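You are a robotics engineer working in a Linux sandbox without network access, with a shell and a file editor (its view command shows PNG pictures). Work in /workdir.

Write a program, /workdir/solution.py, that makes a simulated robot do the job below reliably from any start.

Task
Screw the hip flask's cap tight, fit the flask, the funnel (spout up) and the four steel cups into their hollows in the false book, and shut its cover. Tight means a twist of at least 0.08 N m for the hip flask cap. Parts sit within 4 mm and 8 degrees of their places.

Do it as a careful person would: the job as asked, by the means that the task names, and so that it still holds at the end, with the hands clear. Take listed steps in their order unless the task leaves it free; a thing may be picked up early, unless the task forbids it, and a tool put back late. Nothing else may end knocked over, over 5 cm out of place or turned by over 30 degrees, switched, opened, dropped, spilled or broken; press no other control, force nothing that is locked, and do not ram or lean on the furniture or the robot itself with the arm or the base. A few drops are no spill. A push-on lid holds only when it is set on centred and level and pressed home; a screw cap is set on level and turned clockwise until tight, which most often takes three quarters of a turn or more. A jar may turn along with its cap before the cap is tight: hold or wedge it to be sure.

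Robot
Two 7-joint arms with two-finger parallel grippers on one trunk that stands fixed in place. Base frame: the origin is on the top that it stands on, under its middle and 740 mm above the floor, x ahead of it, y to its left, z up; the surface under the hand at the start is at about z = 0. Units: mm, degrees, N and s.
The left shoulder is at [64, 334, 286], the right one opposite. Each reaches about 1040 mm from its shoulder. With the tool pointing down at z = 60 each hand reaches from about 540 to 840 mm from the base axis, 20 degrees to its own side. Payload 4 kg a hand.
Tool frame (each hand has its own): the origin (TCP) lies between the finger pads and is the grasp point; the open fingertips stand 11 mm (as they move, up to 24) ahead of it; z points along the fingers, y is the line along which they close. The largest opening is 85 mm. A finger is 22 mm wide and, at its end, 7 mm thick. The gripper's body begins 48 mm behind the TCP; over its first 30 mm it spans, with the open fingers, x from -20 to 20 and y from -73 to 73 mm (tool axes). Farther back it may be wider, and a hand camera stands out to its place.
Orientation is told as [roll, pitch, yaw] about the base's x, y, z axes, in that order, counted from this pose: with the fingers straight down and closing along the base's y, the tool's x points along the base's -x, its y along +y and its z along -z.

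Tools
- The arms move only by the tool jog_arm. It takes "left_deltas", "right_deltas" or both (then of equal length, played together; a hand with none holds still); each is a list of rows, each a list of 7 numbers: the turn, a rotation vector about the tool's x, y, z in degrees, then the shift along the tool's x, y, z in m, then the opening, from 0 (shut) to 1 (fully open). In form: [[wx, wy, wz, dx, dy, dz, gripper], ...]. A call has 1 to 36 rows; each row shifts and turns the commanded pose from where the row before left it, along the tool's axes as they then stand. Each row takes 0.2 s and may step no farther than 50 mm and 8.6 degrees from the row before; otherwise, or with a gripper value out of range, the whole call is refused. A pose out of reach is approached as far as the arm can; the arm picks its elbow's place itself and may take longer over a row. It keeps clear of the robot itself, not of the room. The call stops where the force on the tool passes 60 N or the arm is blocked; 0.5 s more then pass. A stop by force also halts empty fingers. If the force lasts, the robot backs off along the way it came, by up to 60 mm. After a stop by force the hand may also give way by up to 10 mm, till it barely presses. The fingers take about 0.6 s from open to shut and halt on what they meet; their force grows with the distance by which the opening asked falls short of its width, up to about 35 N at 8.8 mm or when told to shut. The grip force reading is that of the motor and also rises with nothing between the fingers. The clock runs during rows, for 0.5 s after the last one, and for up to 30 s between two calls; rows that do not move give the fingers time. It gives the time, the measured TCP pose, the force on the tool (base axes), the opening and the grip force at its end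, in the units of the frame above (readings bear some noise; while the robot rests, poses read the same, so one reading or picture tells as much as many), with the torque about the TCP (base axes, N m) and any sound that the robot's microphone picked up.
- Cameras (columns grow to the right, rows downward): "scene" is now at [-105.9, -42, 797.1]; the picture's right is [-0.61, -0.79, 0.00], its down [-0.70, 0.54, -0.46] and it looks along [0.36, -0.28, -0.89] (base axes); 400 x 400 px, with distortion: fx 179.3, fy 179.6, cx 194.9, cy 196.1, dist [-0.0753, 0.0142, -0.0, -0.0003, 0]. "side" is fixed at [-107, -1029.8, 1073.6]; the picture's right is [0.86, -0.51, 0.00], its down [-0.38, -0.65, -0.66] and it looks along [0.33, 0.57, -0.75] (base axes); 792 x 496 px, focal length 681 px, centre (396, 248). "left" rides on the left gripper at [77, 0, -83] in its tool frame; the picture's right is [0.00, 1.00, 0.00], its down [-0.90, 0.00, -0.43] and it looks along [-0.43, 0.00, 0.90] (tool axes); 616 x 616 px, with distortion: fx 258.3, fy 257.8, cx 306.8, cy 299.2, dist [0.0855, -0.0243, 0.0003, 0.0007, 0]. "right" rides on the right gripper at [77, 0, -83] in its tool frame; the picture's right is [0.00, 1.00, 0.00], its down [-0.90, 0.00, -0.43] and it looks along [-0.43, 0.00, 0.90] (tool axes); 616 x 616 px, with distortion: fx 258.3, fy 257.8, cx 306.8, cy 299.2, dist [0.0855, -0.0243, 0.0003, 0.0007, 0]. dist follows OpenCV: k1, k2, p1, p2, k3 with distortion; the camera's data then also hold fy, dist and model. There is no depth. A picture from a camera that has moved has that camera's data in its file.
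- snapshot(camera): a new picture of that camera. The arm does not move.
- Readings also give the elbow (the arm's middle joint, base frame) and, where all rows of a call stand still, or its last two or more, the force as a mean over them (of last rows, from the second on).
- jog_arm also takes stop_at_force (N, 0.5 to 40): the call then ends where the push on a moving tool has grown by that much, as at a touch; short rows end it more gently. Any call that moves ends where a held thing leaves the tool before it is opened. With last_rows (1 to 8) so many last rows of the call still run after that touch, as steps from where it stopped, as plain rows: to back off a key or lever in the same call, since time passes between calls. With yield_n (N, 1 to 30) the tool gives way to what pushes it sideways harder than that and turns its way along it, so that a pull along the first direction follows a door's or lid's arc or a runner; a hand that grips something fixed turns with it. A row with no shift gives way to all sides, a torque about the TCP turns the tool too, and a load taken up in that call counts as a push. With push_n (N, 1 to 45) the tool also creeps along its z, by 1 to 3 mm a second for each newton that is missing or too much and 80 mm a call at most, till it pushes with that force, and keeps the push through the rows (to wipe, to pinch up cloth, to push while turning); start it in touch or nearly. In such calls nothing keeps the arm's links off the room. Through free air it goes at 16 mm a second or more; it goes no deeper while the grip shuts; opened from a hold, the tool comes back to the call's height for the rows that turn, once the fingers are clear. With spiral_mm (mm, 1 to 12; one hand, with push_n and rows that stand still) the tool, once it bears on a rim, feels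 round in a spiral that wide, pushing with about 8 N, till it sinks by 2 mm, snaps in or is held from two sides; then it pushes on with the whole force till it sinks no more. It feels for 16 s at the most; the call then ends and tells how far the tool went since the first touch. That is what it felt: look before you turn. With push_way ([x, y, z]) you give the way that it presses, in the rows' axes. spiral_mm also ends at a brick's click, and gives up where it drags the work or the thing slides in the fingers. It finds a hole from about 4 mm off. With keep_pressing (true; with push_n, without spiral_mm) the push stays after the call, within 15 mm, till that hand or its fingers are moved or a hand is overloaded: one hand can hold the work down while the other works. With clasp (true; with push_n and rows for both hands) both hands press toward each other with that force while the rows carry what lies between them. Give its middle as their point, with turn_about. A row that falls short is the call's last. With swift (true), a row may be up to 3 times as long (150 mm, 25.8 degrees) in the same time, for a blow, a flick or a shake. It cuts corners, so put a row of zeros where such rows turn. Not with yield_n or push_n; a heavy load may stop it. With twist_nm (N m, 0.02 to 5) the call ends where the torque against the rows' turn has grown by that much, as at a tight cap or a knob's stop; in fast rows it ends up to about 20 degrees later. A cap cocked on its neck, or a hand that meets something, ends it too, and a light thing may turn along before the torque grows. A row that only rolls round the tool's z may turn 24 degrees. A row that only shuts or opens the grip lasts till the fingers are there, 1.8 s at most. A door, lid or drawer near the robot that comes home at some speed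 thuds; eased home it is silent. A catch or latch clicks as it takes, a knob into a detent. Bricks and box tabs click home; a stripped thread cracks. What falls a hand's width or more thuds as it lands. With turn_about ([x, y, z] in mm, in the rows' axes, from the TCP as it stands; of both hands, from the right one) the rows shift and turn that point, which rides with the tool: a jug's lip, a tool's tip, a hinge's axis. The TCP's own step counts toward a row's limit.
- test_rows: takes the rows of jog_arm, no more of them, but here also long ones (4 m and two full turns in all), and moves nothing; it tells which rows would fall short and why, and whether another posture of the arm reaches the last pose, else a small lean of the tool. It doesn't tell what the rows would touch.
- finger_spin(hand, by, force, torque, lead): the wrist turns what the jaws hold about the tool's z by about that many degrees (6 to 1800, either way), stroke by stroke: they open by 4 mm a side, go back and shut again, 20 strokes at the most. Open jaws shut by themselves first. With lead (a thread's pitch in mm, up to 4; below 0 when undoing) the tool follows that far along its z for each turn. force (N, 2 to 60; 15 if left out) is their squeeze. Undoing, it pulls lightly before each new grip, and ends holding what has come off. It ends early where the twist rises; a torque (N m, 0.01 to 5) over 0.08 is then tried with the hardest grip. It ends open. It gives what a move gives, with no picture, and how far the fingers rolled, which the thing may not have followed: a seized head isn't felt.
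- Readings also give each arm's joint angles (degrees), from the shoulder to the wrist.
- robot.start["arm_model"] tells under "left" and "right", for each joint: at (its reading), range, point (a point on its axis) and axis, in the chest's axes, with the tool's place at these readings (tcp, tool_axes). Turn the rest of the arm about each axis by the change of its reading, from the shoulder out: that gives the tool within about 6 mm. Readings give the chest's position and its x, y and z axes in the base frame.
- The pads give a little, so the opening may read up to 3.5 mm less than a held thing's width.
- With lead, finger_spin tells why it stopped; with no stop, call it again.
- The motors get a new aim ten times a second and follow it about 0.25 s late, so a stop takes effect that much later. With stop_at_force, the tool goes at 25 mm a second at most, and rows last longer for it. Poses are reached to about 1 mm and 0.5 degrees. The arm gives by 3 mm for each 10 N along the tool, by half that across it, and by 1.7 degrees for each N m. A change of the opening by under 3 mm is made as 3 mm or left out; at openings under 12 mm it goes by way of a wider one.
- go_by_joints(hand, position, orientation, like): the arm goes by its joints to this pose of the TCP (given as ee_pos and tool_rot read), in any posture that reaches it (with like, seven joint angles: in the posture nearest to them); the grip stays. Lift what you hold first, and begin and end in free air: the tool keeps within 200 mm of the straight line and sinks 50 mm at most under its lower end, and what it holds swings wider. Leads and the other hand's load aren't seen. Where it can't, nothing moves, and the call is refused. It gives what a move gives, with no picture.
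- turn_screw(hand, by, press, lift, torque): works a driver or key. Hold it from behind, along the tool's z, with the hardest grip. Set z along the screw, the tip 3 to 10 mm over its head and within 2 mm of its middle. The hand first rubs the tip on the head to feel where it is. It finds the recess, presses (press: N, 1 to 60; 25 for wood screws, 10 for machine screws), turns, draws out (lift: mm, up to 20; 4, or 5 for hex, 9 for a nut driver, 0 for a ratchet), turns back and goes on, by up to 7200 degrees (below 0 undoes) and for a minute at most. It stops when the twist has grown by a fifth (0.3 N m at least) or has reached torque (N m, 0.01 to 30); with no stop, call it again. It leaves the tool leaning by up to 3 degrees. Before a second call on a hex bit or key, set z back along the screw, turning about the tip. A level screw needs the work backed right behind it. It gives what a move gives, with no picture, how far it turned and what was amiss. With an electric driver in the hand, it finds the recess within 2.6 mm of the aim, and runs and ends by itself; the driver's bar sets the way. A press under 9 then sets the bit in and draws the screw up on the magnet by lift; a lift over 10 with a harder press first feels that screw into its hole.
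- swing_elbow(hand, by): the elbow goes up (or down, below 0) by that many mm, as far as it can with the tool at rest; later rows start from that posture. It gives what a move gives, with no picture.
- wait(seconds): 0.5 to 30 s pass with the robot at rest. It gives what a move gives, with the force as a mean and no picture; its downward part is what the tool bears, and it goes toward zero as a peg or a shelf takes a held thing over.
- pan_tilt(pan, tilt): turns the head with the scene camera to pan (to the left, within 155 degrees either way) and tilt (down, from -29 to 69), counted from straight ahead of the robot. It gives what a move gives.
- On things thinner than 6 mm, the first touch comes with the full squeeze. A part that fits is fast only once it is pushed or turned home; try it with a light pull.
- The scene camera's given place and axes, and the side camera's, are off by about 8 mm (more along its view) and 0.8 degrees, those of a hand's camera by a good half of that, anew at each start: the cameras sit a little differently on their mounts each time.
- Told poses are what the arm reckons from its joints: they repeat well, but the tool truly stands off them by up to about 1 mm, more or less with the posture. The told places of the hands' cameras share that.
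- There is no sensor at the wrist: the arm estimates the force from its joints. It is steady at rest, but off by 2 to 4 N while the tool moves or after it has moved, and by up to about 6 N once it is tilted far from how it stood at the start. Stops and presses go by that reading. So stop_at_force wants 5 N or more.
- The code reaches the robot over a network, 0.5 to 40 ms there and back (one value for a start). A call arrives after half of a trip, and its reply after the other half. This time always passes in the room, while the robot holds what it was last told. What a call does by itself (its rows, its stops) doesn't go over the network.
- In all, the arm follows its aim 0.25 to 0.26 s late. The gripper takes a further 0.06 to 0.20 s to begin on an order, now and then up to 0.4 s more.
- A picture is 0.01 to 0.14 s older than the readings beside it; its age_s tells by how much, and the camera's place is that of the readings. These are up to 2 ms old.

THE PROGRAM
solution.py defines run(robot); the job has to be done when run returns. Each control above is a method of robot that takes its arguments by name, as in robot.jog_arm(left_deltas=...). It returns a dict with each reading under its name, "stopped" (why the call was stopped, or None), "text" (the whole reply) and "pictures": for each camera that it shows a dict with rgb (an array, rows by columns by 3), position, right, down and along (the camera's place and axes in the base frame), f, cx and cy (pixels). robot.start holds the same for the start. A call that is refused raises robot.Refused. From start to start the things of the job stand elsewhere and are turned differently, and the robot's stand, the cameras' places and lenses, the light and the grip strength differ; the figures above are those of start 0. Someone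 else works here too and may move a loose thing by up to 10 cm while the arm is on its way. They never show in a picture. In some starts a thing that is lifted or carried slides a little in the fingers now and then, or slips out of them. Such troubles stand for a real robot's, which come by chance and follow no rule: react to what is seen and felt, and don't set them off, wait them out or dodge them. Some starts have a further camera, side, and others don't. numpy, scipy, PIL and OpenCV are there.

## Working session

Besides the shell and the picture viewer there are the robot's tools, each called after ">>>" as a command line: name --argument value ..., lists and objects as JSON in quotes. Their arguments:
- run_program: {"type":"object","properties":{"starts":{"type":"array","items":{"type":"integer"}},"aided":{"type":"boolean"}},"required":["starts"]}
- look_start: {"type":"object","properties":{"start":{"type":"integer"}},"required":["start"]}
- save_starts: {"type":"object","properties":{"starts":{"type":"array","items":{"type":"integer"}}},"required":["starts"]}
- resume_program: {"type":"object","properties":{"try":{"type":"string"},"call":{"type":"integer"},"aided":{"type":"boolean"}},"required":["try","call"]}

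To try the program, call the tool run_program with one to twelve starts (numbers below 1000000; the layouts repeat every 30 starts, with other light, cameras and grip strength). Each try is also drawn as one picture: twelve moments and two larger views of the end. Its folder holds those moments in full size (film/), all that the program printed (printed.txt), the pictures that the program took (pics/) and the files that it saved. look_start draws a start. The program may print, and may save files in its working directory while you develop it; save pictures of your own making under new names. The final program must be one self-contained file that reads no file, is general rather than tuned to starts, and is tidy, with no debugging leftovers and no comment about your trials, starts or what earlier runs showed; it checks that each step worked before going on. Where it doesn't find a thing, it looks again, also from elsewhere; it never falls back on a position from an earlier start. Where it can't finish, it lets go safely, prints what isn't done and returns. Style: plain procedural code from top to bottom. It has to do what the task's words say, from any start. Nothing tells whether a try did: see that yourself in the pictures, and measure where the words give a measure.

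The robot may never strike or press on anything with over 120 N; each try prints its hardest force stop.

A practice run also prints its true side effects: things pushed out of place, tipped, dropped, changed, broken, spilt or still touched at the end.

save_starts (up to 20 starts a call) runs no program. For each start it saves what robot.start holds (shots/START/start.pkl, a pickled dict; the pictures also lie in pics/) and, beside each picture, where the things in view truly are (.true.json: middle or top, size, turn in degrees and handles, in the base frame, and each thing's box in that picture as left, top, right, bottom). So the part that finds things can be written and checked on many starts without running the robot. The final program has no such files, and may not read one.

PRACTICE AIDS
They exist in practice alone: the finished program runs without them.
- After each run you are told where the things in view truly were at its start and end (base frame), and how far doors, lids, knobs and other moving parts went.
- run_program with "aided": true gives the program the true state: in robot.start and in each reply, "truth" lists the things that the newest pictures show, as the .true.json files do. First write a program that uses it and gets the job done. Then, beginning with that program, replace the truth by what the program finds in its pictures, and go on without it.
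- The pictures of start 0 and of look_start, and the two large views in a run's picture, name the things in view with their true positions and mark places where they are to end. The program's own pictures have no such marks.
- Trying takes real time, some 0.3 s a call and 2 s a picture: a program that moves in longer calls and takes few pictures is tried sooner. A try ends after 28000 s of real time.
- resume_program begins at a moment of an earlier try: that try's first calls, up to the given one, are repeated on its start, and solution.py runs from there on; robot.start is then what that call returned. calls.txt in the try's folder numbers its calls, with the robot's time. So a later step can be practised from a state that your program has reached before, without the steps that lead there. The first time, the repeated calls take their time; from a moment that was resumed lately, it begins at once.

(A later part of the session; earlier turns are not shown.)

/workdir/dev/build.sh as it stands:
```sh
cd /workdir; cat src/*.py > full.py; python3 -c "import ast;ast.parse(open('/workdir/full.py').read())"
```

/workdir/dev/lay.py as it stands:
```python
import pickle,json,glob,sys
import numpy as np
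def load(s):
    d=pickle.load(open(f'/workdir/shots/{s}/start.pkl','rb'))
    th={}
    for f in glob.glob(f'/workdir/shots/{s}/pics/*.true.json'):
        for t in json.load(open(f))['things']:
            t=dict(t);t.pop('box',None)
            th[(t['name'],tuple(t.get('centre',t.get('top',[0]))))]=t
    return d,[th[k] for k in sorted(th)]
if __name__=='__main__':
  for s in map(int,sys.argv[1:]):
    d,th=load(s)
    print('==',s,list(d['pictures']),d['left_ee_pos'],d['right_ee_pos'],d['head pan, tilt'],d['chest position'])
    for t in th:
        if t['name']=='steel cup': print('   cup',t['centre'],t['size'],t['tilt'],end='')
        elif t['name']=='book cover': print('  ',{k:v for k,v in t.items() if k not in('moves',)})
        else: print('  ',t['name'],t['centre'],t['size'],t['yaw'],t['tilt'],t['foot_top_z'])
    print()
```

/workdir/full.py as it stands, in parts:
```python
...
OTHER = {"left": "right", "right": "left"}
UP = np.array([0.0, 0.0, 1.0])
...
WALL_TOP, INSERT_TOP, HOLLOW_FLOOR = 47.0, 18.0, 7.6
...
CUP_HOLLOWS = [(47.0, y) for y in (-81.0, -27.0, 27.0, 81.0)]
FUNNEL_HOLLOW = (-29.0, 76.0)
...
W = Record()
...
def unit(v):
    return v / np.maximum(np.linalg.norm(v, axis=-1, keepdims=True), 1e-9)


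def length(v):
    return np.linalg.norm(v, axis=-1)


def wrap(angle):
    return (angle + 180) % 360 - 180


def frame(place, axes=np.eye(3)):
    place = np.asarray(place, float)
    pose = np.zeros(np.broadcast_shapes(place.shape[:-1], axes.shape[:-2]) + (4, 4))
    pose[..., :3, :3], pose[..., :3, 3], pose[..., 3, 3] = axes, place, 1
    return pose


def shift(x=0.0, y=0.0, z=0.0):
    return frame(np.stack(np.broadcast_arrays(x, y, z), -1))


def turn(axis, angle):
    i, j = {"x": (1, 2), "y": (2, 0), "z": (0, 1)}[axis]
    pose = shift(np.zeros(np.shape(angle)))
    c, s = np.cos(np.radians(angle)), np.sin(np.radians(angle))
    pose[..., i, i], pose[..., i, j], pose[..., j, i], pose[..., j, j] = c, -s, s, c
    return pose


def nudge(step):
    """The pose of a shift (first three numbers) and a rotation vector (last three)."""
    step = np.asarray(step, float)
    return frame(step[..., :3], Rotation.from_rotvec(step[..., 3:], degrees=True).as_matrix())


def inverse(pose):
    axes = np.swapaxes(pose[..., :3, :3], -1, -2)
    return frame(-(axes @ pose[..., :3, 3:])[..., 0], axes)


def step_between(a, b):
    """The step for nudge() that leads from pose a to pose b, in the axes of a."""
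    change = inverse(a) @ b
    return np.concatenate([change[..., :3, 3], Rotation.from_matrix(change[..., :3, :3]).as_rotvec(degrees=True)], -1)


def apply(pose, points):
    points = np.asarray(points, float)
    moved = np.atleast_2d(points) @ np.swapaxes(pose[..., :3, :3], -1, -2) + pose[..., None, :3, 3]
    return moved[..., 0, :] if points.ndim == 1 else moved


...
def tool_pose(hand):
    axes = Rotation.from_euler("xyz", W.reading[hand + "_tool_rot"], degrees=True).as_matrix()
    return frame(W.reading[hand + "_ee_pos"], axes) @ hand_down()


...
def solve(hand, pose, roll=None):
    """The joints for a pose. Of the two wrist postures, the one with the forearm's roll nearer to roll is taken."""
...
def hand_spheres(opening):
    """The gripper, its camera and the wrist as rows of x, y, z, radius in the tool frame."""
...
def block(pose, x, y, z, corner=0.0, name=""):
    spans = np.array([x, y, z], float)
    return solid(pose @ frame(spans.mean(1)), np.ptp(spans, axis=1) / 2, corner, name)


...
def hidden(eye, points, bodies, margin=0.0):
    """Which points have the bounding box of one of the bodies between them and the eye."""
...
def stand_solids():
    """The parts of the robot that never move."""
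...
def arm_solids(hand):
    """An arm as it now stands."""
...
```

>>> run_program --starts '[9]' --aided true

```text
start 9: the program ran to its end; ended at 71 s after 54 calls; force stops 0; side effects: none; picture: runs/010_start9/film.png
truly, at the start (base frame, mm): false book middle [387.0, -287.0, 24.0], turned -77.0 degrees; hip flask middle [272.0, -589.0, 53.0], turned 12.0 degrees; small steel funnel middle [363.0, -573.0, 19.0], turned -133.0 degrees; steel cup middle [285.0, -454.0, 18.0], turned -139.0 degrees; steel cup middle [483.0, -529.0, 18.0], turned 156.0 degrees; steel cup middle [158.0, -81.0, 18.0], turned 53.0 degrees; steel cup middle [31.0, -206.0, 18.0], turned 104.0 degrees; hip flask cap middle [373.0, -664.0, 8.0], turned -16.0 degrees; book cover middle [349.0, -123.0, 94.0], turned to 150.0 degrees (shut 0.0, open 150.0)
truly, at the end (base frame, mm): false book middle [387.0, -287.0, 24.0], turned -77.0 degrees; hip flask middle [272.0, -589.0, 53.0], turned 12.0 degrees; small steel funnel middle [363.0, -573.0, 19.0], turned -133.0 degrees; steel cup middle [285.0, -454.0, 18.0], turned -139.0 degrees; steel cup middle [483.0, -529.0, 18.0], turned 156.0 degrees; steel cup middle [158.0, -81.0, 18.0], turned 53.0 degrees; steel cup middle [31.0, -206.0, 18.0], turned 104.0 degrees; hip flask cap middle [373.0, -664.0, 8.0], turned -16.0 degrees; book cover middle [387.0, -287.0, 49.0], turned to -0.0 degrees (shut 0.0, open 150.0)
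truly, parts that move: book cover turns from 0 (shut) to 150 (open) degrees: 150 at the start, -0 to 150 on the way, -0 at the end
[-0.1, -0.3, -1.0] Tz 0.08 w 50.5  ([110.3], [([387.0, -287.0, 24.0], -77.0)])
back 22.2 [354.9, -148.6, 226.9] F [-0.3, -2.0, 0.6] Tz 0.05 w 50.5  ([114.1], [([387.0, -287.0, 24.0], -77.0)])
100 24.8 [363.9, -190.4, 235.6] F [-0.1, 0.8, -0.4] Tz 0.03 w 50.5  ([100.3], [([387.0, -287.0, 24.0], -77.0)])
back 28.3 [361.4, -179.3, 234.2] F [-0.4, -0.9, -2.1] Tz -0.03 w 50.5  ([104.0], [([387.0, -287.0, 24.0], -77.0)])
96 30.4 [367.1, -202.9, 236.4] F [0.8, -1.4, -0.3] Tz 0.08 w 50.5  ([96.2], [([387.0, -287.0, 24.0], -77.0)])
back 33.9 [364.6, -191.6, 235.7] F [-0.4, -1.5, 1.7] Tz 0.05 w 50.0  ([96.2], [([387.0, -287.0, 24.0], -77.0)])
93 35.6 [369.8, -212.3, 237.3] F [0.7, 2.1, -0.4] Tz 0.11 w 50.5  ([93.2], [([387.0, -287.0, 24.0], -77.0)])
back 39.4 [366.4, -200.8, 236.6] F [1.0, -0.1, 0.4] Tz 0.16 w 50.0  ([93.2], [([387.0, -287.0, 24.0], -77.0)])
91 41.1 [370.7, -218.8, 236.4] F [-1.7, 0.9, 1.1] Tz -0.02 w 50.5  ([90.9], [([387.0, -287.0, 24.0], -77.0)])
back 44.6 [368.5, -207.2, 236.2] F [1.0, -2.1, -1.2] Tz 0.03 w 50.0  ([90.9], [([387.0, -287.0, 24.0], -77.0)])
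over 48.6 [373.4, -230.8, 235.9] F [0.3, -1.0, -0.7] Tz -0.11 w 50.0  ([86.9], [([387.0, -287.0, 24.0], -77.0)])
low 55.7 [402.5, -356.3, 105.5] F [3.2, 0.3, 0.5] Tz 0.38 w 50.5  ([11.7], [([387.0, -287.0, 24.0], -77.0)]) [-32.9, 38.1, -7.6, 108.2, -25.4, 60.2, 57.0]
low 57.6 [404.4, -364.7, 86.3] F [1.9, -0.8, -0.6] Tz 0.22 w 50.5  ([3.0], [([387.0, -287.0, 24.0], -77.0)])
out 59.0 [405.1, -366.8, 86.5] F [1.8, 1.4, -0.9] Tz 0.22 w 50.5 {'heard': 'click'} ([-0.0], [([387.0, -287.0, 24.0], -77.0)])
out 60.3 [405.0, -368.4, 86.2] F [2.1, 0.6, -1.0] Tz 0.29 w 50.0  ([-0.0], [([387.0, -287.0, 24.0], -77.0)])
out 61.4 [405.8, -370.4, 87.2] F [1.3, 0.2, 0.7] Tz 0.21 w 50.5  ([-0.0], [([387.0, -287.0, 24.0], -77.0)])
out 62.7 [406.1, -372.2, 87.3] F [0.2, 0.3, -0.6] Tz 0.09 w 50.5  ([-0.0], [([387.0, -287.0, 24.0], -77.0)])
travel 67.0 plan [ -5.   25.2 122.9  -0.   31.9 -18. ] is [ -2.5  25.   -3.8 123.2   3.6  31.9 -22.1] err [-0.8 -0.5 -0.4  0.3  0.1 -0.1]
stopped in row 12 (right hand): the force on the tool changed by as much as was asked; the commanded pose now lies on the row's line, as far along as the tool got
press 70.0 [403.5, -359.5, 74.6] F [1.7, 0.5, 0.9] Tz 0.14 w 0.0 {'stopped': "stopped in row 12 (right hand): the force on the tool changed by as much as was asked; the commanded pose now lies on the row's line, as far along as the tool got"} ([-0.0], [([387.0, -287.0, 24.0], -77.0)])
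```

```bash
cd /workdir; head -c -1900 runs/010*/printed.txt | cut -c1-230
```

```text
travel 3.4 plan [-51.8 -18.4 116.7   0.   81.7  28.2] is [-57.6 -18.5   3.8 116.8   1.3  81.7  26.1] err [ 0.2 -0.3  0.1  0.  -0.2  0.2]
travel 12.5 plan [ 62.7  34.2  86.3 -19.   83.6  55.9] is [ 51.6  35.7  18.2  85.9 -26.8  86.8  63.8] err [-0.4 -0.5 -0.2  0.1  0.1  0. ]
in 13.4 [333.6, -58.7, 154.6] F [-2.3, 0.0, 1.0] Tz 0.28 w 50.0  ([150.0], [([387.0, -287.0, 24.0], -77.0)])
110 18.7 [356.9, -159.8, 229.6] F [-0.1, -0.3, -1.0] Tz 0.08 w 50.5  ([110.3], [([387.0, -287.0, 24.0], -77.0)])
back 22.2 [354.9, -148.6, 226.9] F [-0.3, -2.0, 0.6] Tz 0.05 w 50.5  ([114.1], [([387.0, -287.0, 24.0], -77.0)])
100 24.8 [363.9, -190.4, 235.6] F [-0.1, 0.8, -0.4] Tz 0.03 w 50.5  ([100.3], [([387.0, -287.0, 24.0], -77.0)])
back 28.3 [361.4, -179.3, 234.2] F [-0.4, -0.9, -2.1] Tz -0.03 w 50.5  ([104.0], [([387.0, -287.0, 24.0], -77.0)])
96 30.4 [367.1, -202.9, 236.4] F [0.8, -1.4, -0.3] Tz 0.08 w 50.5  ([96.2], [([387.0, -287.0, 24.0], -77.0)])
back 33.9 [364.6, -191.6, 235.7] F [-0.4, -1.5, 1.7] Tz 0.05 w 50.0  ([
```

```bash
cd /workdir
cat > src/30_cam.py <<'E'
# ---------------------------------------------------------------- pictures

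def make_view(name, picture):
    """A picture with its camera, its colours on a log scale and the pixels that the camera's own gripper takes up."""
    rgb = np.asarray(picture["rgb"])
    axes = np.array([picture["right"], picture["down"], picture["along"]]).T
    view = Record(name=name, rgb=rgb, told=frame(picture["position"], Rotation.from_matrix(axes).as_matrix()),
                  focal=np.array([picture["f"], picture.get("fy", picture["f"])]),
                  centre=np.array([picture["cx"], picture["cy"]]), dist=picture.get("dist", np.zeros(5)),
                  blind=np.zeros(rgb.shape[:2], np.uint8), cover=W.cover, slopes={})
    view.colour = np.log(rgb.astype(np.float32) + 16) @ np.float32([[1 / 3, 1, 1], [1 / 3, 0, -1], [1 / 3, -1, 0]])
    view.arms = [body for hand in OTHER for body in arm_solids(hand)[:3 if hand == name else None]]
    if name in OTHER:
        view.tool = tool_pose(name)
        spheres = hand_spheres(W.reading[name + "_width"])
        spheres = spheres[(spheres[:, 2] > -120) & (spheres[:, 0] < 30)]
        centres = apply(view.tool, spheres[:, :3])
        sizes = (spheres[:, 3] + 3) * view.focal[0] / apply(inverse(camera(view)), centres)[:, 2]
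        for pixel, size in zip(project(view, centres), sizes):
            cv2.circle(view.blind, pixel.round().astype(int).tolist(), int(size), 1, -1)
    return view


def snapshot(name):
    return make_view(name, W.robot.snapshot(camera=name)["pictures"][name])


def camera(view):
    return view.told @ W.mount[view.name] if view.name in W.mount else view.told


def eye(view):
    return camera(view)[:3, 3]


def project(view, points, pose=None):
    pose = camera(view) if pose is None else pose
    local = (points - pose[:3, 3]) @ pose[:3, :3]
    depth = np.maximum(local[..., 2], 1.0)
    x, y = local[..., 0] / depth, local[..., 1] / depth
    k1, k2, p1, p2, k3 = view.dist
    r = np.minimum(x * x + y * y, 3.0)
    scale = 1 + r * (k1 + r * (k2 + r * k3)) + np.clip(2 * p1 * y + 2 * p2 * x, -0.1, 0.1)
    return np.stack([x * scale + p2 * r, y * scale + p1 * r], -1) * view.focal + view.centre


def sample(image, pixels):
    """The image's values at the pixels, which may lie between the grid's points."""
    flat = np.clip(pixels, -9, 9999).reshape(-1, 2).astype(np.float32)
    sheet = np.pad(flat, ((0, 256 - len(flat) % 256), (0, 0))).reshape(-1, 256, 2)
    values = cv2.remap(image, sheet, None, cv2.INTER_LINEAR, borderMode=cv2.BORDER_REPLICATE)
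    return values.reshape((-1,) + image.shape[2:])[:len(flat)].reshape(pixels.shape[:-1] + image.shape[2:])


def in_sight(view, points, bodies=()):
    pixels = project(view, points)
    inside = np.all((pixels > 4) & (pixels < np.array(view.rgb.shape[1::-1]) - 5), -1) & (sample(view.blind, pixels) == 0)
    inside[inside] = ~hidden(eye(view), points[inside], bodies)
    return inside


def grid_points(pose, x, y, pitch, z=0.0):
    """Points of a level plane in the pose's frame, indexed by x and then y."""
    across = np.meshgrid(np.arange(*x, pitch), np.arange(*y, pitch), [float(z)], indexing="ij")
    return apply(pose, np.stack(across, -1)[:, :, 0])


# ---------------------------------------------------------------- the table

def best_run(scores, start):
    """The stretch round the index start with the greatest sum of scores."""
    total = np.concatenate([[0], np.cumsum(scores)])
    return start - np.argmin(total[start::-1]), start + np.argmax(total[start:])


def find_table(views):
    """Find the table's top: the rectangle with the colour that lies round the robot's feet.

    Its frame has x along its length and y toward the far side. The arms are kept from going over that side.
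    """
    pitch, span = 10, (-1400, 1401)
    points = grid_points(np.eye(4), span, span, pitch)
    middle = len(points) // 2
    near = (np.abs(points[..., 0] - 60) < 70) & (np.abs(points[..., 1]) < 300)
    warmth, seen = np.zeros(near.shape, np.float32), np.zeros(near.shape, np.float32)
    for view in views:
        visible = in_sight(view, points, view.arms + [body for body in stand_solids() if body.name != "head"])
        warmth += visible * sample(view.colour, project(view, points))[..., 2]
        seen += visible
    warmth /= np.maximum(seen, 1)
    wood = np.percentile(warmth[near & (seen > 0)], 70)
    score = (np.clip((warmth / wood - 0.78) * 8, -1, 1) * (seen > 0)).astype(np.float32)
    best = None
    for yaw in np.arange(-45, 45, 0.5):
        turned = cv2.warpAffine(score, cv2.getRotationMatrix2D((middle, middle), -yaw, 1), score.shape)
        rows = columns = (middle - 15, middle + 15)
        for _ in range(4):
            rows = best_run(turned[:, slice(*columns)].sum(1), middle)
            columns = best_run(turned[slice(*rows)].sum(0), middle)
        total = turned[slice(*rows), slice(*columns)].sum()
        if best is None or total > best[0]:
            best = total, yaw, (np.array([rows, columns]) - middle - 0.5) * pitch
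    _, yaw, spans = best
    corners = apply(turn("z", yaw), np.c_[spans.T, [0, 0]])
    for quarter in range(4):
        W.table = turn("z", yaw + 90 * quarter)
        W.table_x, W.table_y = np.sort(apply(inverse(W.table), corners)[:, :2].T)
        if np.ptp(W.table_x) >= np.ptp(W.table_y) and W.table_y.mean() >= 0:
            break
    W.walls = [block(W.table, (-3000, 3000), W.table_y[1] + [10, 900], (-700, 2000), name="wall")]


def on_table(points, margin=0.0):
    x, y = np.moveaxis(apply(inverse(W.table), points)[..., :2], -1, 0)
    return (x > W.table_x[0] + margin) & (x < W.table_x[1] - margin) & (y > W.table_y[0] + margin) & (y < W.table_y[1] - margin)


E
cat > src/40_book.py <<'E'
# ---------------------------------------------------------------- finding the book

def polygon_edge(corners, z, spacing):
    """Points along an anticlockwise outline, and the direction into it at each."""
    points, inward = [], []
    corners = np.c_[corners, np.full(len(corners), z)]
    for a, b in zip(corners, np.roll(corners, -1, 0)):
        side = np.linspace(a + 4 * unit(b - a), b - 4 * unit(b - a), int(length(b - a) / spacing) + 1)
        points += list(side)
        inward += [np.cross(UP, unit(b - a))] * len(side)
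    return np.array(points), np.array(inward)


def circle_edge(x, y, radius, z):
    inward = turn("z", np.arange(0, 360, 20))[:, :3, 0]
    return (x, y, z) - radius * inward, inward


def book_edges(viewer):
    """The book's clear edges as seen from a place in its frame: points, and the direction to their brighter side."""
    flask = np.array([(-30, -90.6), (30, -90.6), (30, 6.1), (12, 6.1), (12, 28.9), (-12, 28.9), (-12, 6.1), (-30, 6.1)]) - (29, 0)
    inner = [(-76.8, -109.8), (76.8, -109.8), (76.8, 109.8), (-76.8, 109.8)]
    edges = [(*polygon_edge([(-85, -119), (87, -119), (87, 119), (-85, 119)], WALL_TOP, 9), 1, 0),
             (*polygon_edge(inner, WALL_TOP, 9), -1, 0), (*polygon_edge(inner, INSERT_TOP, 9), -1, 1)]
    for z, radius, facing in ((INSERT_TOP, 16.2, -1), (HOLLOW_FLOOR, 15.9, 1)):
        edges += [(*circle_edge(x, y, radius, z), 1, facing) for x, y in CUP_HOLLOWS]
        edges.append((*polygon_edge(flask, z, 6), 1, facing))
    found = []
    for points, inward, brighter, facing in edges:
        sight = unit(viewer - points)
        at_top = points + sight * (WALL_TOP - points[:, 2:]) / sight[:, 2:]
        notch = (points[:, 0] < 20) & (np.abs(points[:, 1] + 42) < 23)
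        keep = (facing * np.sum(sight * inward, 1) > 0.12) & np.all(np.abs(at_top[:, :2]) < (73, 106), 1) & ~notch
        found.append(np.c_[points, brighter * inward][keep | (facing == 0)])
    return np.hsplit(np.vstack(found), 2)


def spot_book(view):
    """The book's rough pose, from its pattern of dark insert and yellow hollows, and how well that matches."""
    pitch, span = 5, (-1000, 1001)
    points = grid_points(np.eye(4), (-300, 1001), span, pitch, INSERT_TOP)
    colour = sample(view.colour, project(view, points))
    warmth = np.where(in_sight(view, points), colour[..., 1], np.median(view.colour[..., 1])).astype(np.float32)
    best = -1.0, None
    for yaw in range(0, 360, 6):
        x, y = np.moveaxis(grid_points(turn("z", -yaw), (-150, 151), (-150, 151), pitch)[..., :2], -1, 0)
        yellow = (np.abs(x + 29) < np.where(y < 6, 30, 12)) & (np.abs(y + 31) < 60)
        for hollow in CUP_HOLLOWS + [FUNNEL_HOLLOW]:
            yellow |= np.hypot(x - hollow[0], y - hollow[1]) < 16
        pattern = np.where(yellow, 1.5, np.where((np.abs(x) < 74) & (np.abs(y) < 107), -1.0, 0.0)).astype(np.float32)
        match = cv2.matchTemplate(warmth, cv2.GaussianBlur(pattern, (0, 0), 0.8), cv2.TM_CCOEFF_NORMED)
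        i, j = np.unravel_index(np.argmax(match), match.shape)
        if match[i, j] > best[0]:
            best = match[i, j], shift(*points[i + 30, j + 30, :2]) @ turn("z", yaw)
    return best


def edge_normals(view, points, along, toward):
    """Where points of an edge lie in the picture, and the direction across it there, to the side that toward names."""
    pixels = project(view, points)
    normals = unit((project(view, points + 0.1 * along) - pixels)[..., ::-1] * (1, -1))
    side = np.sum((project(view, points + 0.1 * toward) - pixels) * normals, -1, keepdims=True)
    return pixels, np.where(side < 0, -normals, normals)


def match_book_edges(view, book, reach):
    """Look up to reach pixels across each expected edge for the real one."""
    points, brighter = book_edges(apply(inverse(book), eye(view)))
    keep = in_sight(view, apply(book, points), view.arms + getattr(view, "screens", []))
    points, brighter = points[keep], brighter[keep] @ book[:3, :3].T
    pixels, normals = edge_normals(view, apply(book, points), np.cross(UP, brighter), brighter)
    offsets = np.arange(-reach - 0.75, reach + 0.8, 0.125)
    green = cv2.GaussianBlur(view.rgb[..., 1].astype(np.float32), (0, 0), 0.6)
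    profile = sample(green, pixels[:, None] + offsets[:, None] * normals[:, None])
    rise = ndimage.gaussian_filter1d(profile[:, 12:] - profile[:, :-12], 3, axis=1, mode="nearest")
    peak = np.argmax(rise, 1)
    found = (np.max(rise, 1) > 4) & (peak > 0) & (peak < rise.shape[1] - 1)
    return points[found], (pixels + offsets[peak + 6, None] * normals)[found], normals[found], len(points)


def fit_book(views, book, reaches=(12, 8, 5, 3, 2, 2), calibrate=None):
    """Fit the book's pose to the pictures and, if a hand is named, how that hand's camera sits on its mount.

    Gives the pose, the number of edge points that agree with it and their share of those in sight.
    """
    spread = np.array([30, 30, 20] + ([4, 4, 6, 0.5, 0.5, 0.5] if calibrate else []))
    for reach in reaches:
        matches = [match_book_edges(view, book, reach) for view in views]
        mount = step_between(np.eye(4), W.mount[calibrate]) if calibrate else np.zeros(0)

        def misses(x):
            moved = book @ shift(*x[:2]) @ turn("z", x[2])
            return np.concatenate([
                np.sum((project(view, apply(moved, points), view.told @ nudge(x[3:]) if view.name == calibrate else None)
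                        - pixels) * normals, -1) for view, (points, pixels, normals, _) in zip(views, matches)])

        x = np.r_[0.0, 0.0, 0.0, mount]
        for _ in range(4):
            miss = misses(x)
            slope = np.stack([misses(x + 0.01 * axis) - miss for axis in np.eye(len(x))], 1) / 0.01
            weighted = slope.T / (1 + (miss / (0.2 * reach)) ** 2)
            x = x - np.linalg.solve(weighted @ slope + np.diag(spread ** -2.0), weighted @ miss + x / spread ** 2)
        agreeing = int(np.sum(np.abs(misses(x)) < 0.8))
        book = book @ shift(*x[:2]) @ turn("z", x[2])
        if calibrate:
            W.mount[calibrate] = nudge(x[3:])
    return book, agreeing, agreeing / max(sum(match[3] for match in matches), 1)


E
sh dev/build.sh
cat > dev/off.py <<'E'
import sys,pickle,time,glob; sys.path.insert(0,'/workdir')
import full
from full import *
from lay import load
np.set_printoptions(precision=1,suppress=True,linewidth=170)
def init(r):
    W.reading=r;W.mount={h:np.eye(4) for h in OTHER}
    W.shoulder={'left':np.array([60,330,285.8]),'right':np.array([60,-330,285.8])};W.head=np.array([-150,-20,800.])
    W.aim={h:tool_pose(h) for h in OTHER};W.opening={h:85. for h in OTHER};W.held={h:None for h in OTHER}
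    W.things=[];W.walls=[];W.clutter=[];W.cover=150.;W.book=None
def tile(ims,cols,name):
    H=max(i.shape[0] for i in ims);Wd=max(i.shape[1] for i in ims)
    ims=[np.pad(i,((0,H-i.shape[0]),(0,Wd-i.shape[1]),(0,0))) for i in ims]
    while len(ims)%cols: ims.append(ims[0]*0)
    cv2.imwrite(f'/workdir/v/{name}.png',np.vstack([np.hstack(ims[i:i+cols]) for i in range(0,len(ims),cols)]))
def yaw_of(T): return np.degrees(np.arctan2(T[1,0],T[0,0]))
E
cat > dev/t1.py <<'E'
from off import *
ims=[]
for s in range(40):
    d,th=load(s);init(d);v=make_view('scene',d['pictures']['scene'])
    t=time.time();find_table([v]);t1=time.time();sc,b=spot_book(v);t2=time.time()
    tb=[t for t in th if t['name']=='false book'][0]
    print(s,round(yaw_of(W.table)),W.table_x,W.table_y,round(float(sc),2),b[:2,3]-tb['centre'][:2],round(wrap(yaw_of(b)-tb['yaw'])),end=' | ' if s%2==0 else '\n')
    im=v.rgb[...,::-1].copy();x,y=W.table_x,W.table_y
    P=polygon_edge([(x[0],y[0]),(x[1],y[0]),(x[1],y[1]),(x[0],y[1])],0,40)[0]
    for p in project(v,apply(W.table,P)): cv2.circle(im,np.clip(p,-99,999).astype(int).tolist(),2,(0,255,0),-1)
    ims.append(cv2.resize(im,(200,200),interpolation=cv2.INTER_AREA))
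print(t1-t,t2-t1);tile(ims,8,'a')
E
python3 dev/t1.py
```

```text
0 -45 [-345. 1085.] [ -5. 435.] 0.65 [-3. 13.] 0 | 1 -46 [-475. 1015.] [-265.  445.] 0.82 [2. 6.] 1
2 -45 [-695. 1295.] [-285.  405.] 0.74 [-22.   1.] 0 | 3 -45 [-185. 1095.] [-275.  415.] 0.81 [-6.  1.] 0
4 -45 [-205. 1075.] [-275.  425.] 0.68 [-13.  21.] -2 | 5 -45 [-335.  985.] [-275.  425.] 0.81 [-8.  8.] 2
6 -44 [-185. 1125.] [-285.  425.] 0.67 [ 3. -2.] -2 | 7 -46 [-345. 1145.] [-255.  485.] 0.59 [32.  4.] 0
8 -88 [-335. 1125.] [-115.  635.] 0.41 [-135.   -2.] 59 | 9 -70 [-335. 1405.] [ -5. 995.] 0.71 [ 3. 12.] -1
10 -135 [-1165.   275.] [-395.  915.] 0.77 [3. 2.] -2 | 11 -45 [-335. 1405.] [-285.  425.] 0.74 [  7. -16.] 2
12 -45 [-225. 1105.] [ -5. 445.] 0.68 [ 3. 16.] 1 | 13 -45 [-355. 1095.] [-275.  425.] 0.66 [-7.  6.] -2
14 44 [-795.  965.] [-315.  385.] 0.77 [-7.  5.] 0 | 15 -90 [-675.  775.] [-85. 615.] 0.78 [-8. 17.] -2
16 -45 [-215. 1065.] [-285.  415.] 0.78 [-21.   6.] -2 | 17 -45 [-325. 1035.] [-285.  415.] 0.74 [  0. -21.] -3
18 -44 [-435. 1065.] [-275.  445.] 0.73 [22. -6.] -2 | 19 -45 [-375.  905.] [-275.  425.] 0.74 [-1.  4.] 1
20 -62 [-265. 1025.] [-215.  745.] 0.71 [10. 17.] -2 | 21 -45 [-495. 1025.] [-275.  435.] 0.79 [7. 1.] 3
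22 -46 [-395. 1015.] [-115.  405.] 0.76 [-22.   5.] 0 | 23 -45 [-155. 1095.] [-275.  425.] 0.83 [-6.  9.] -1
24 -44 [-365. 1405.] [-285.  415.] 0.75 [-7.  4.] 0 | 25 -44 [-465. 1085.] [-295.  405.] 0.78 [ -6. -16.] 2
26 -45 [-185. 1105.] [ -5. 415.] 0.76 [-6. -2.] 2 | 27 -45 [-495. 1105.] [-275.  435.] 0.78 [-3. 15.] 1
28 -44 [-165. 1005.] [-265.  425.] 0.7 [ 4. 13.] -2 | 29 -45 [-375. 1105.] [-275.  435.] 0.73 [0. 6.] 2
30 -44 [-355. 1105.] [-265.  835.] 0.71 [ 7. 13.] 0 | 31 -44 [-515. 1035.] [-275.  435.] 0.78 [7. 1.] 1
32 -46 [-555.  895.] [-115.  405.] 0.81 [-12. -14.] 0 | 33 -46 [-265. 1095.] [-265.  435.] 0.75 [-1.  6.] 0
34 -74 [-295. 1405.] [  -5. 1245.] 0.55 [-18. -19.] -2 | 35 -47 [-565. 1055.] [-275.  855.] 0.72 [12. -2.] 2
36 -45 [-235. 1085.] [-275.  445.] 0.64 [-7. 18.] -2 | 37 -44 [-385. 1155.] [-275.  425.] 0.67 [ 22. -16.] 0
38 -90 [-415. 1115.] [-85. 645.] 0.45 [5. 4.] -1 | 39 -45 [-295. 1015.] [-275.  435.] 0.78 [-2.  7.] -1
0.17763400077819824 0.13027286529541016
```

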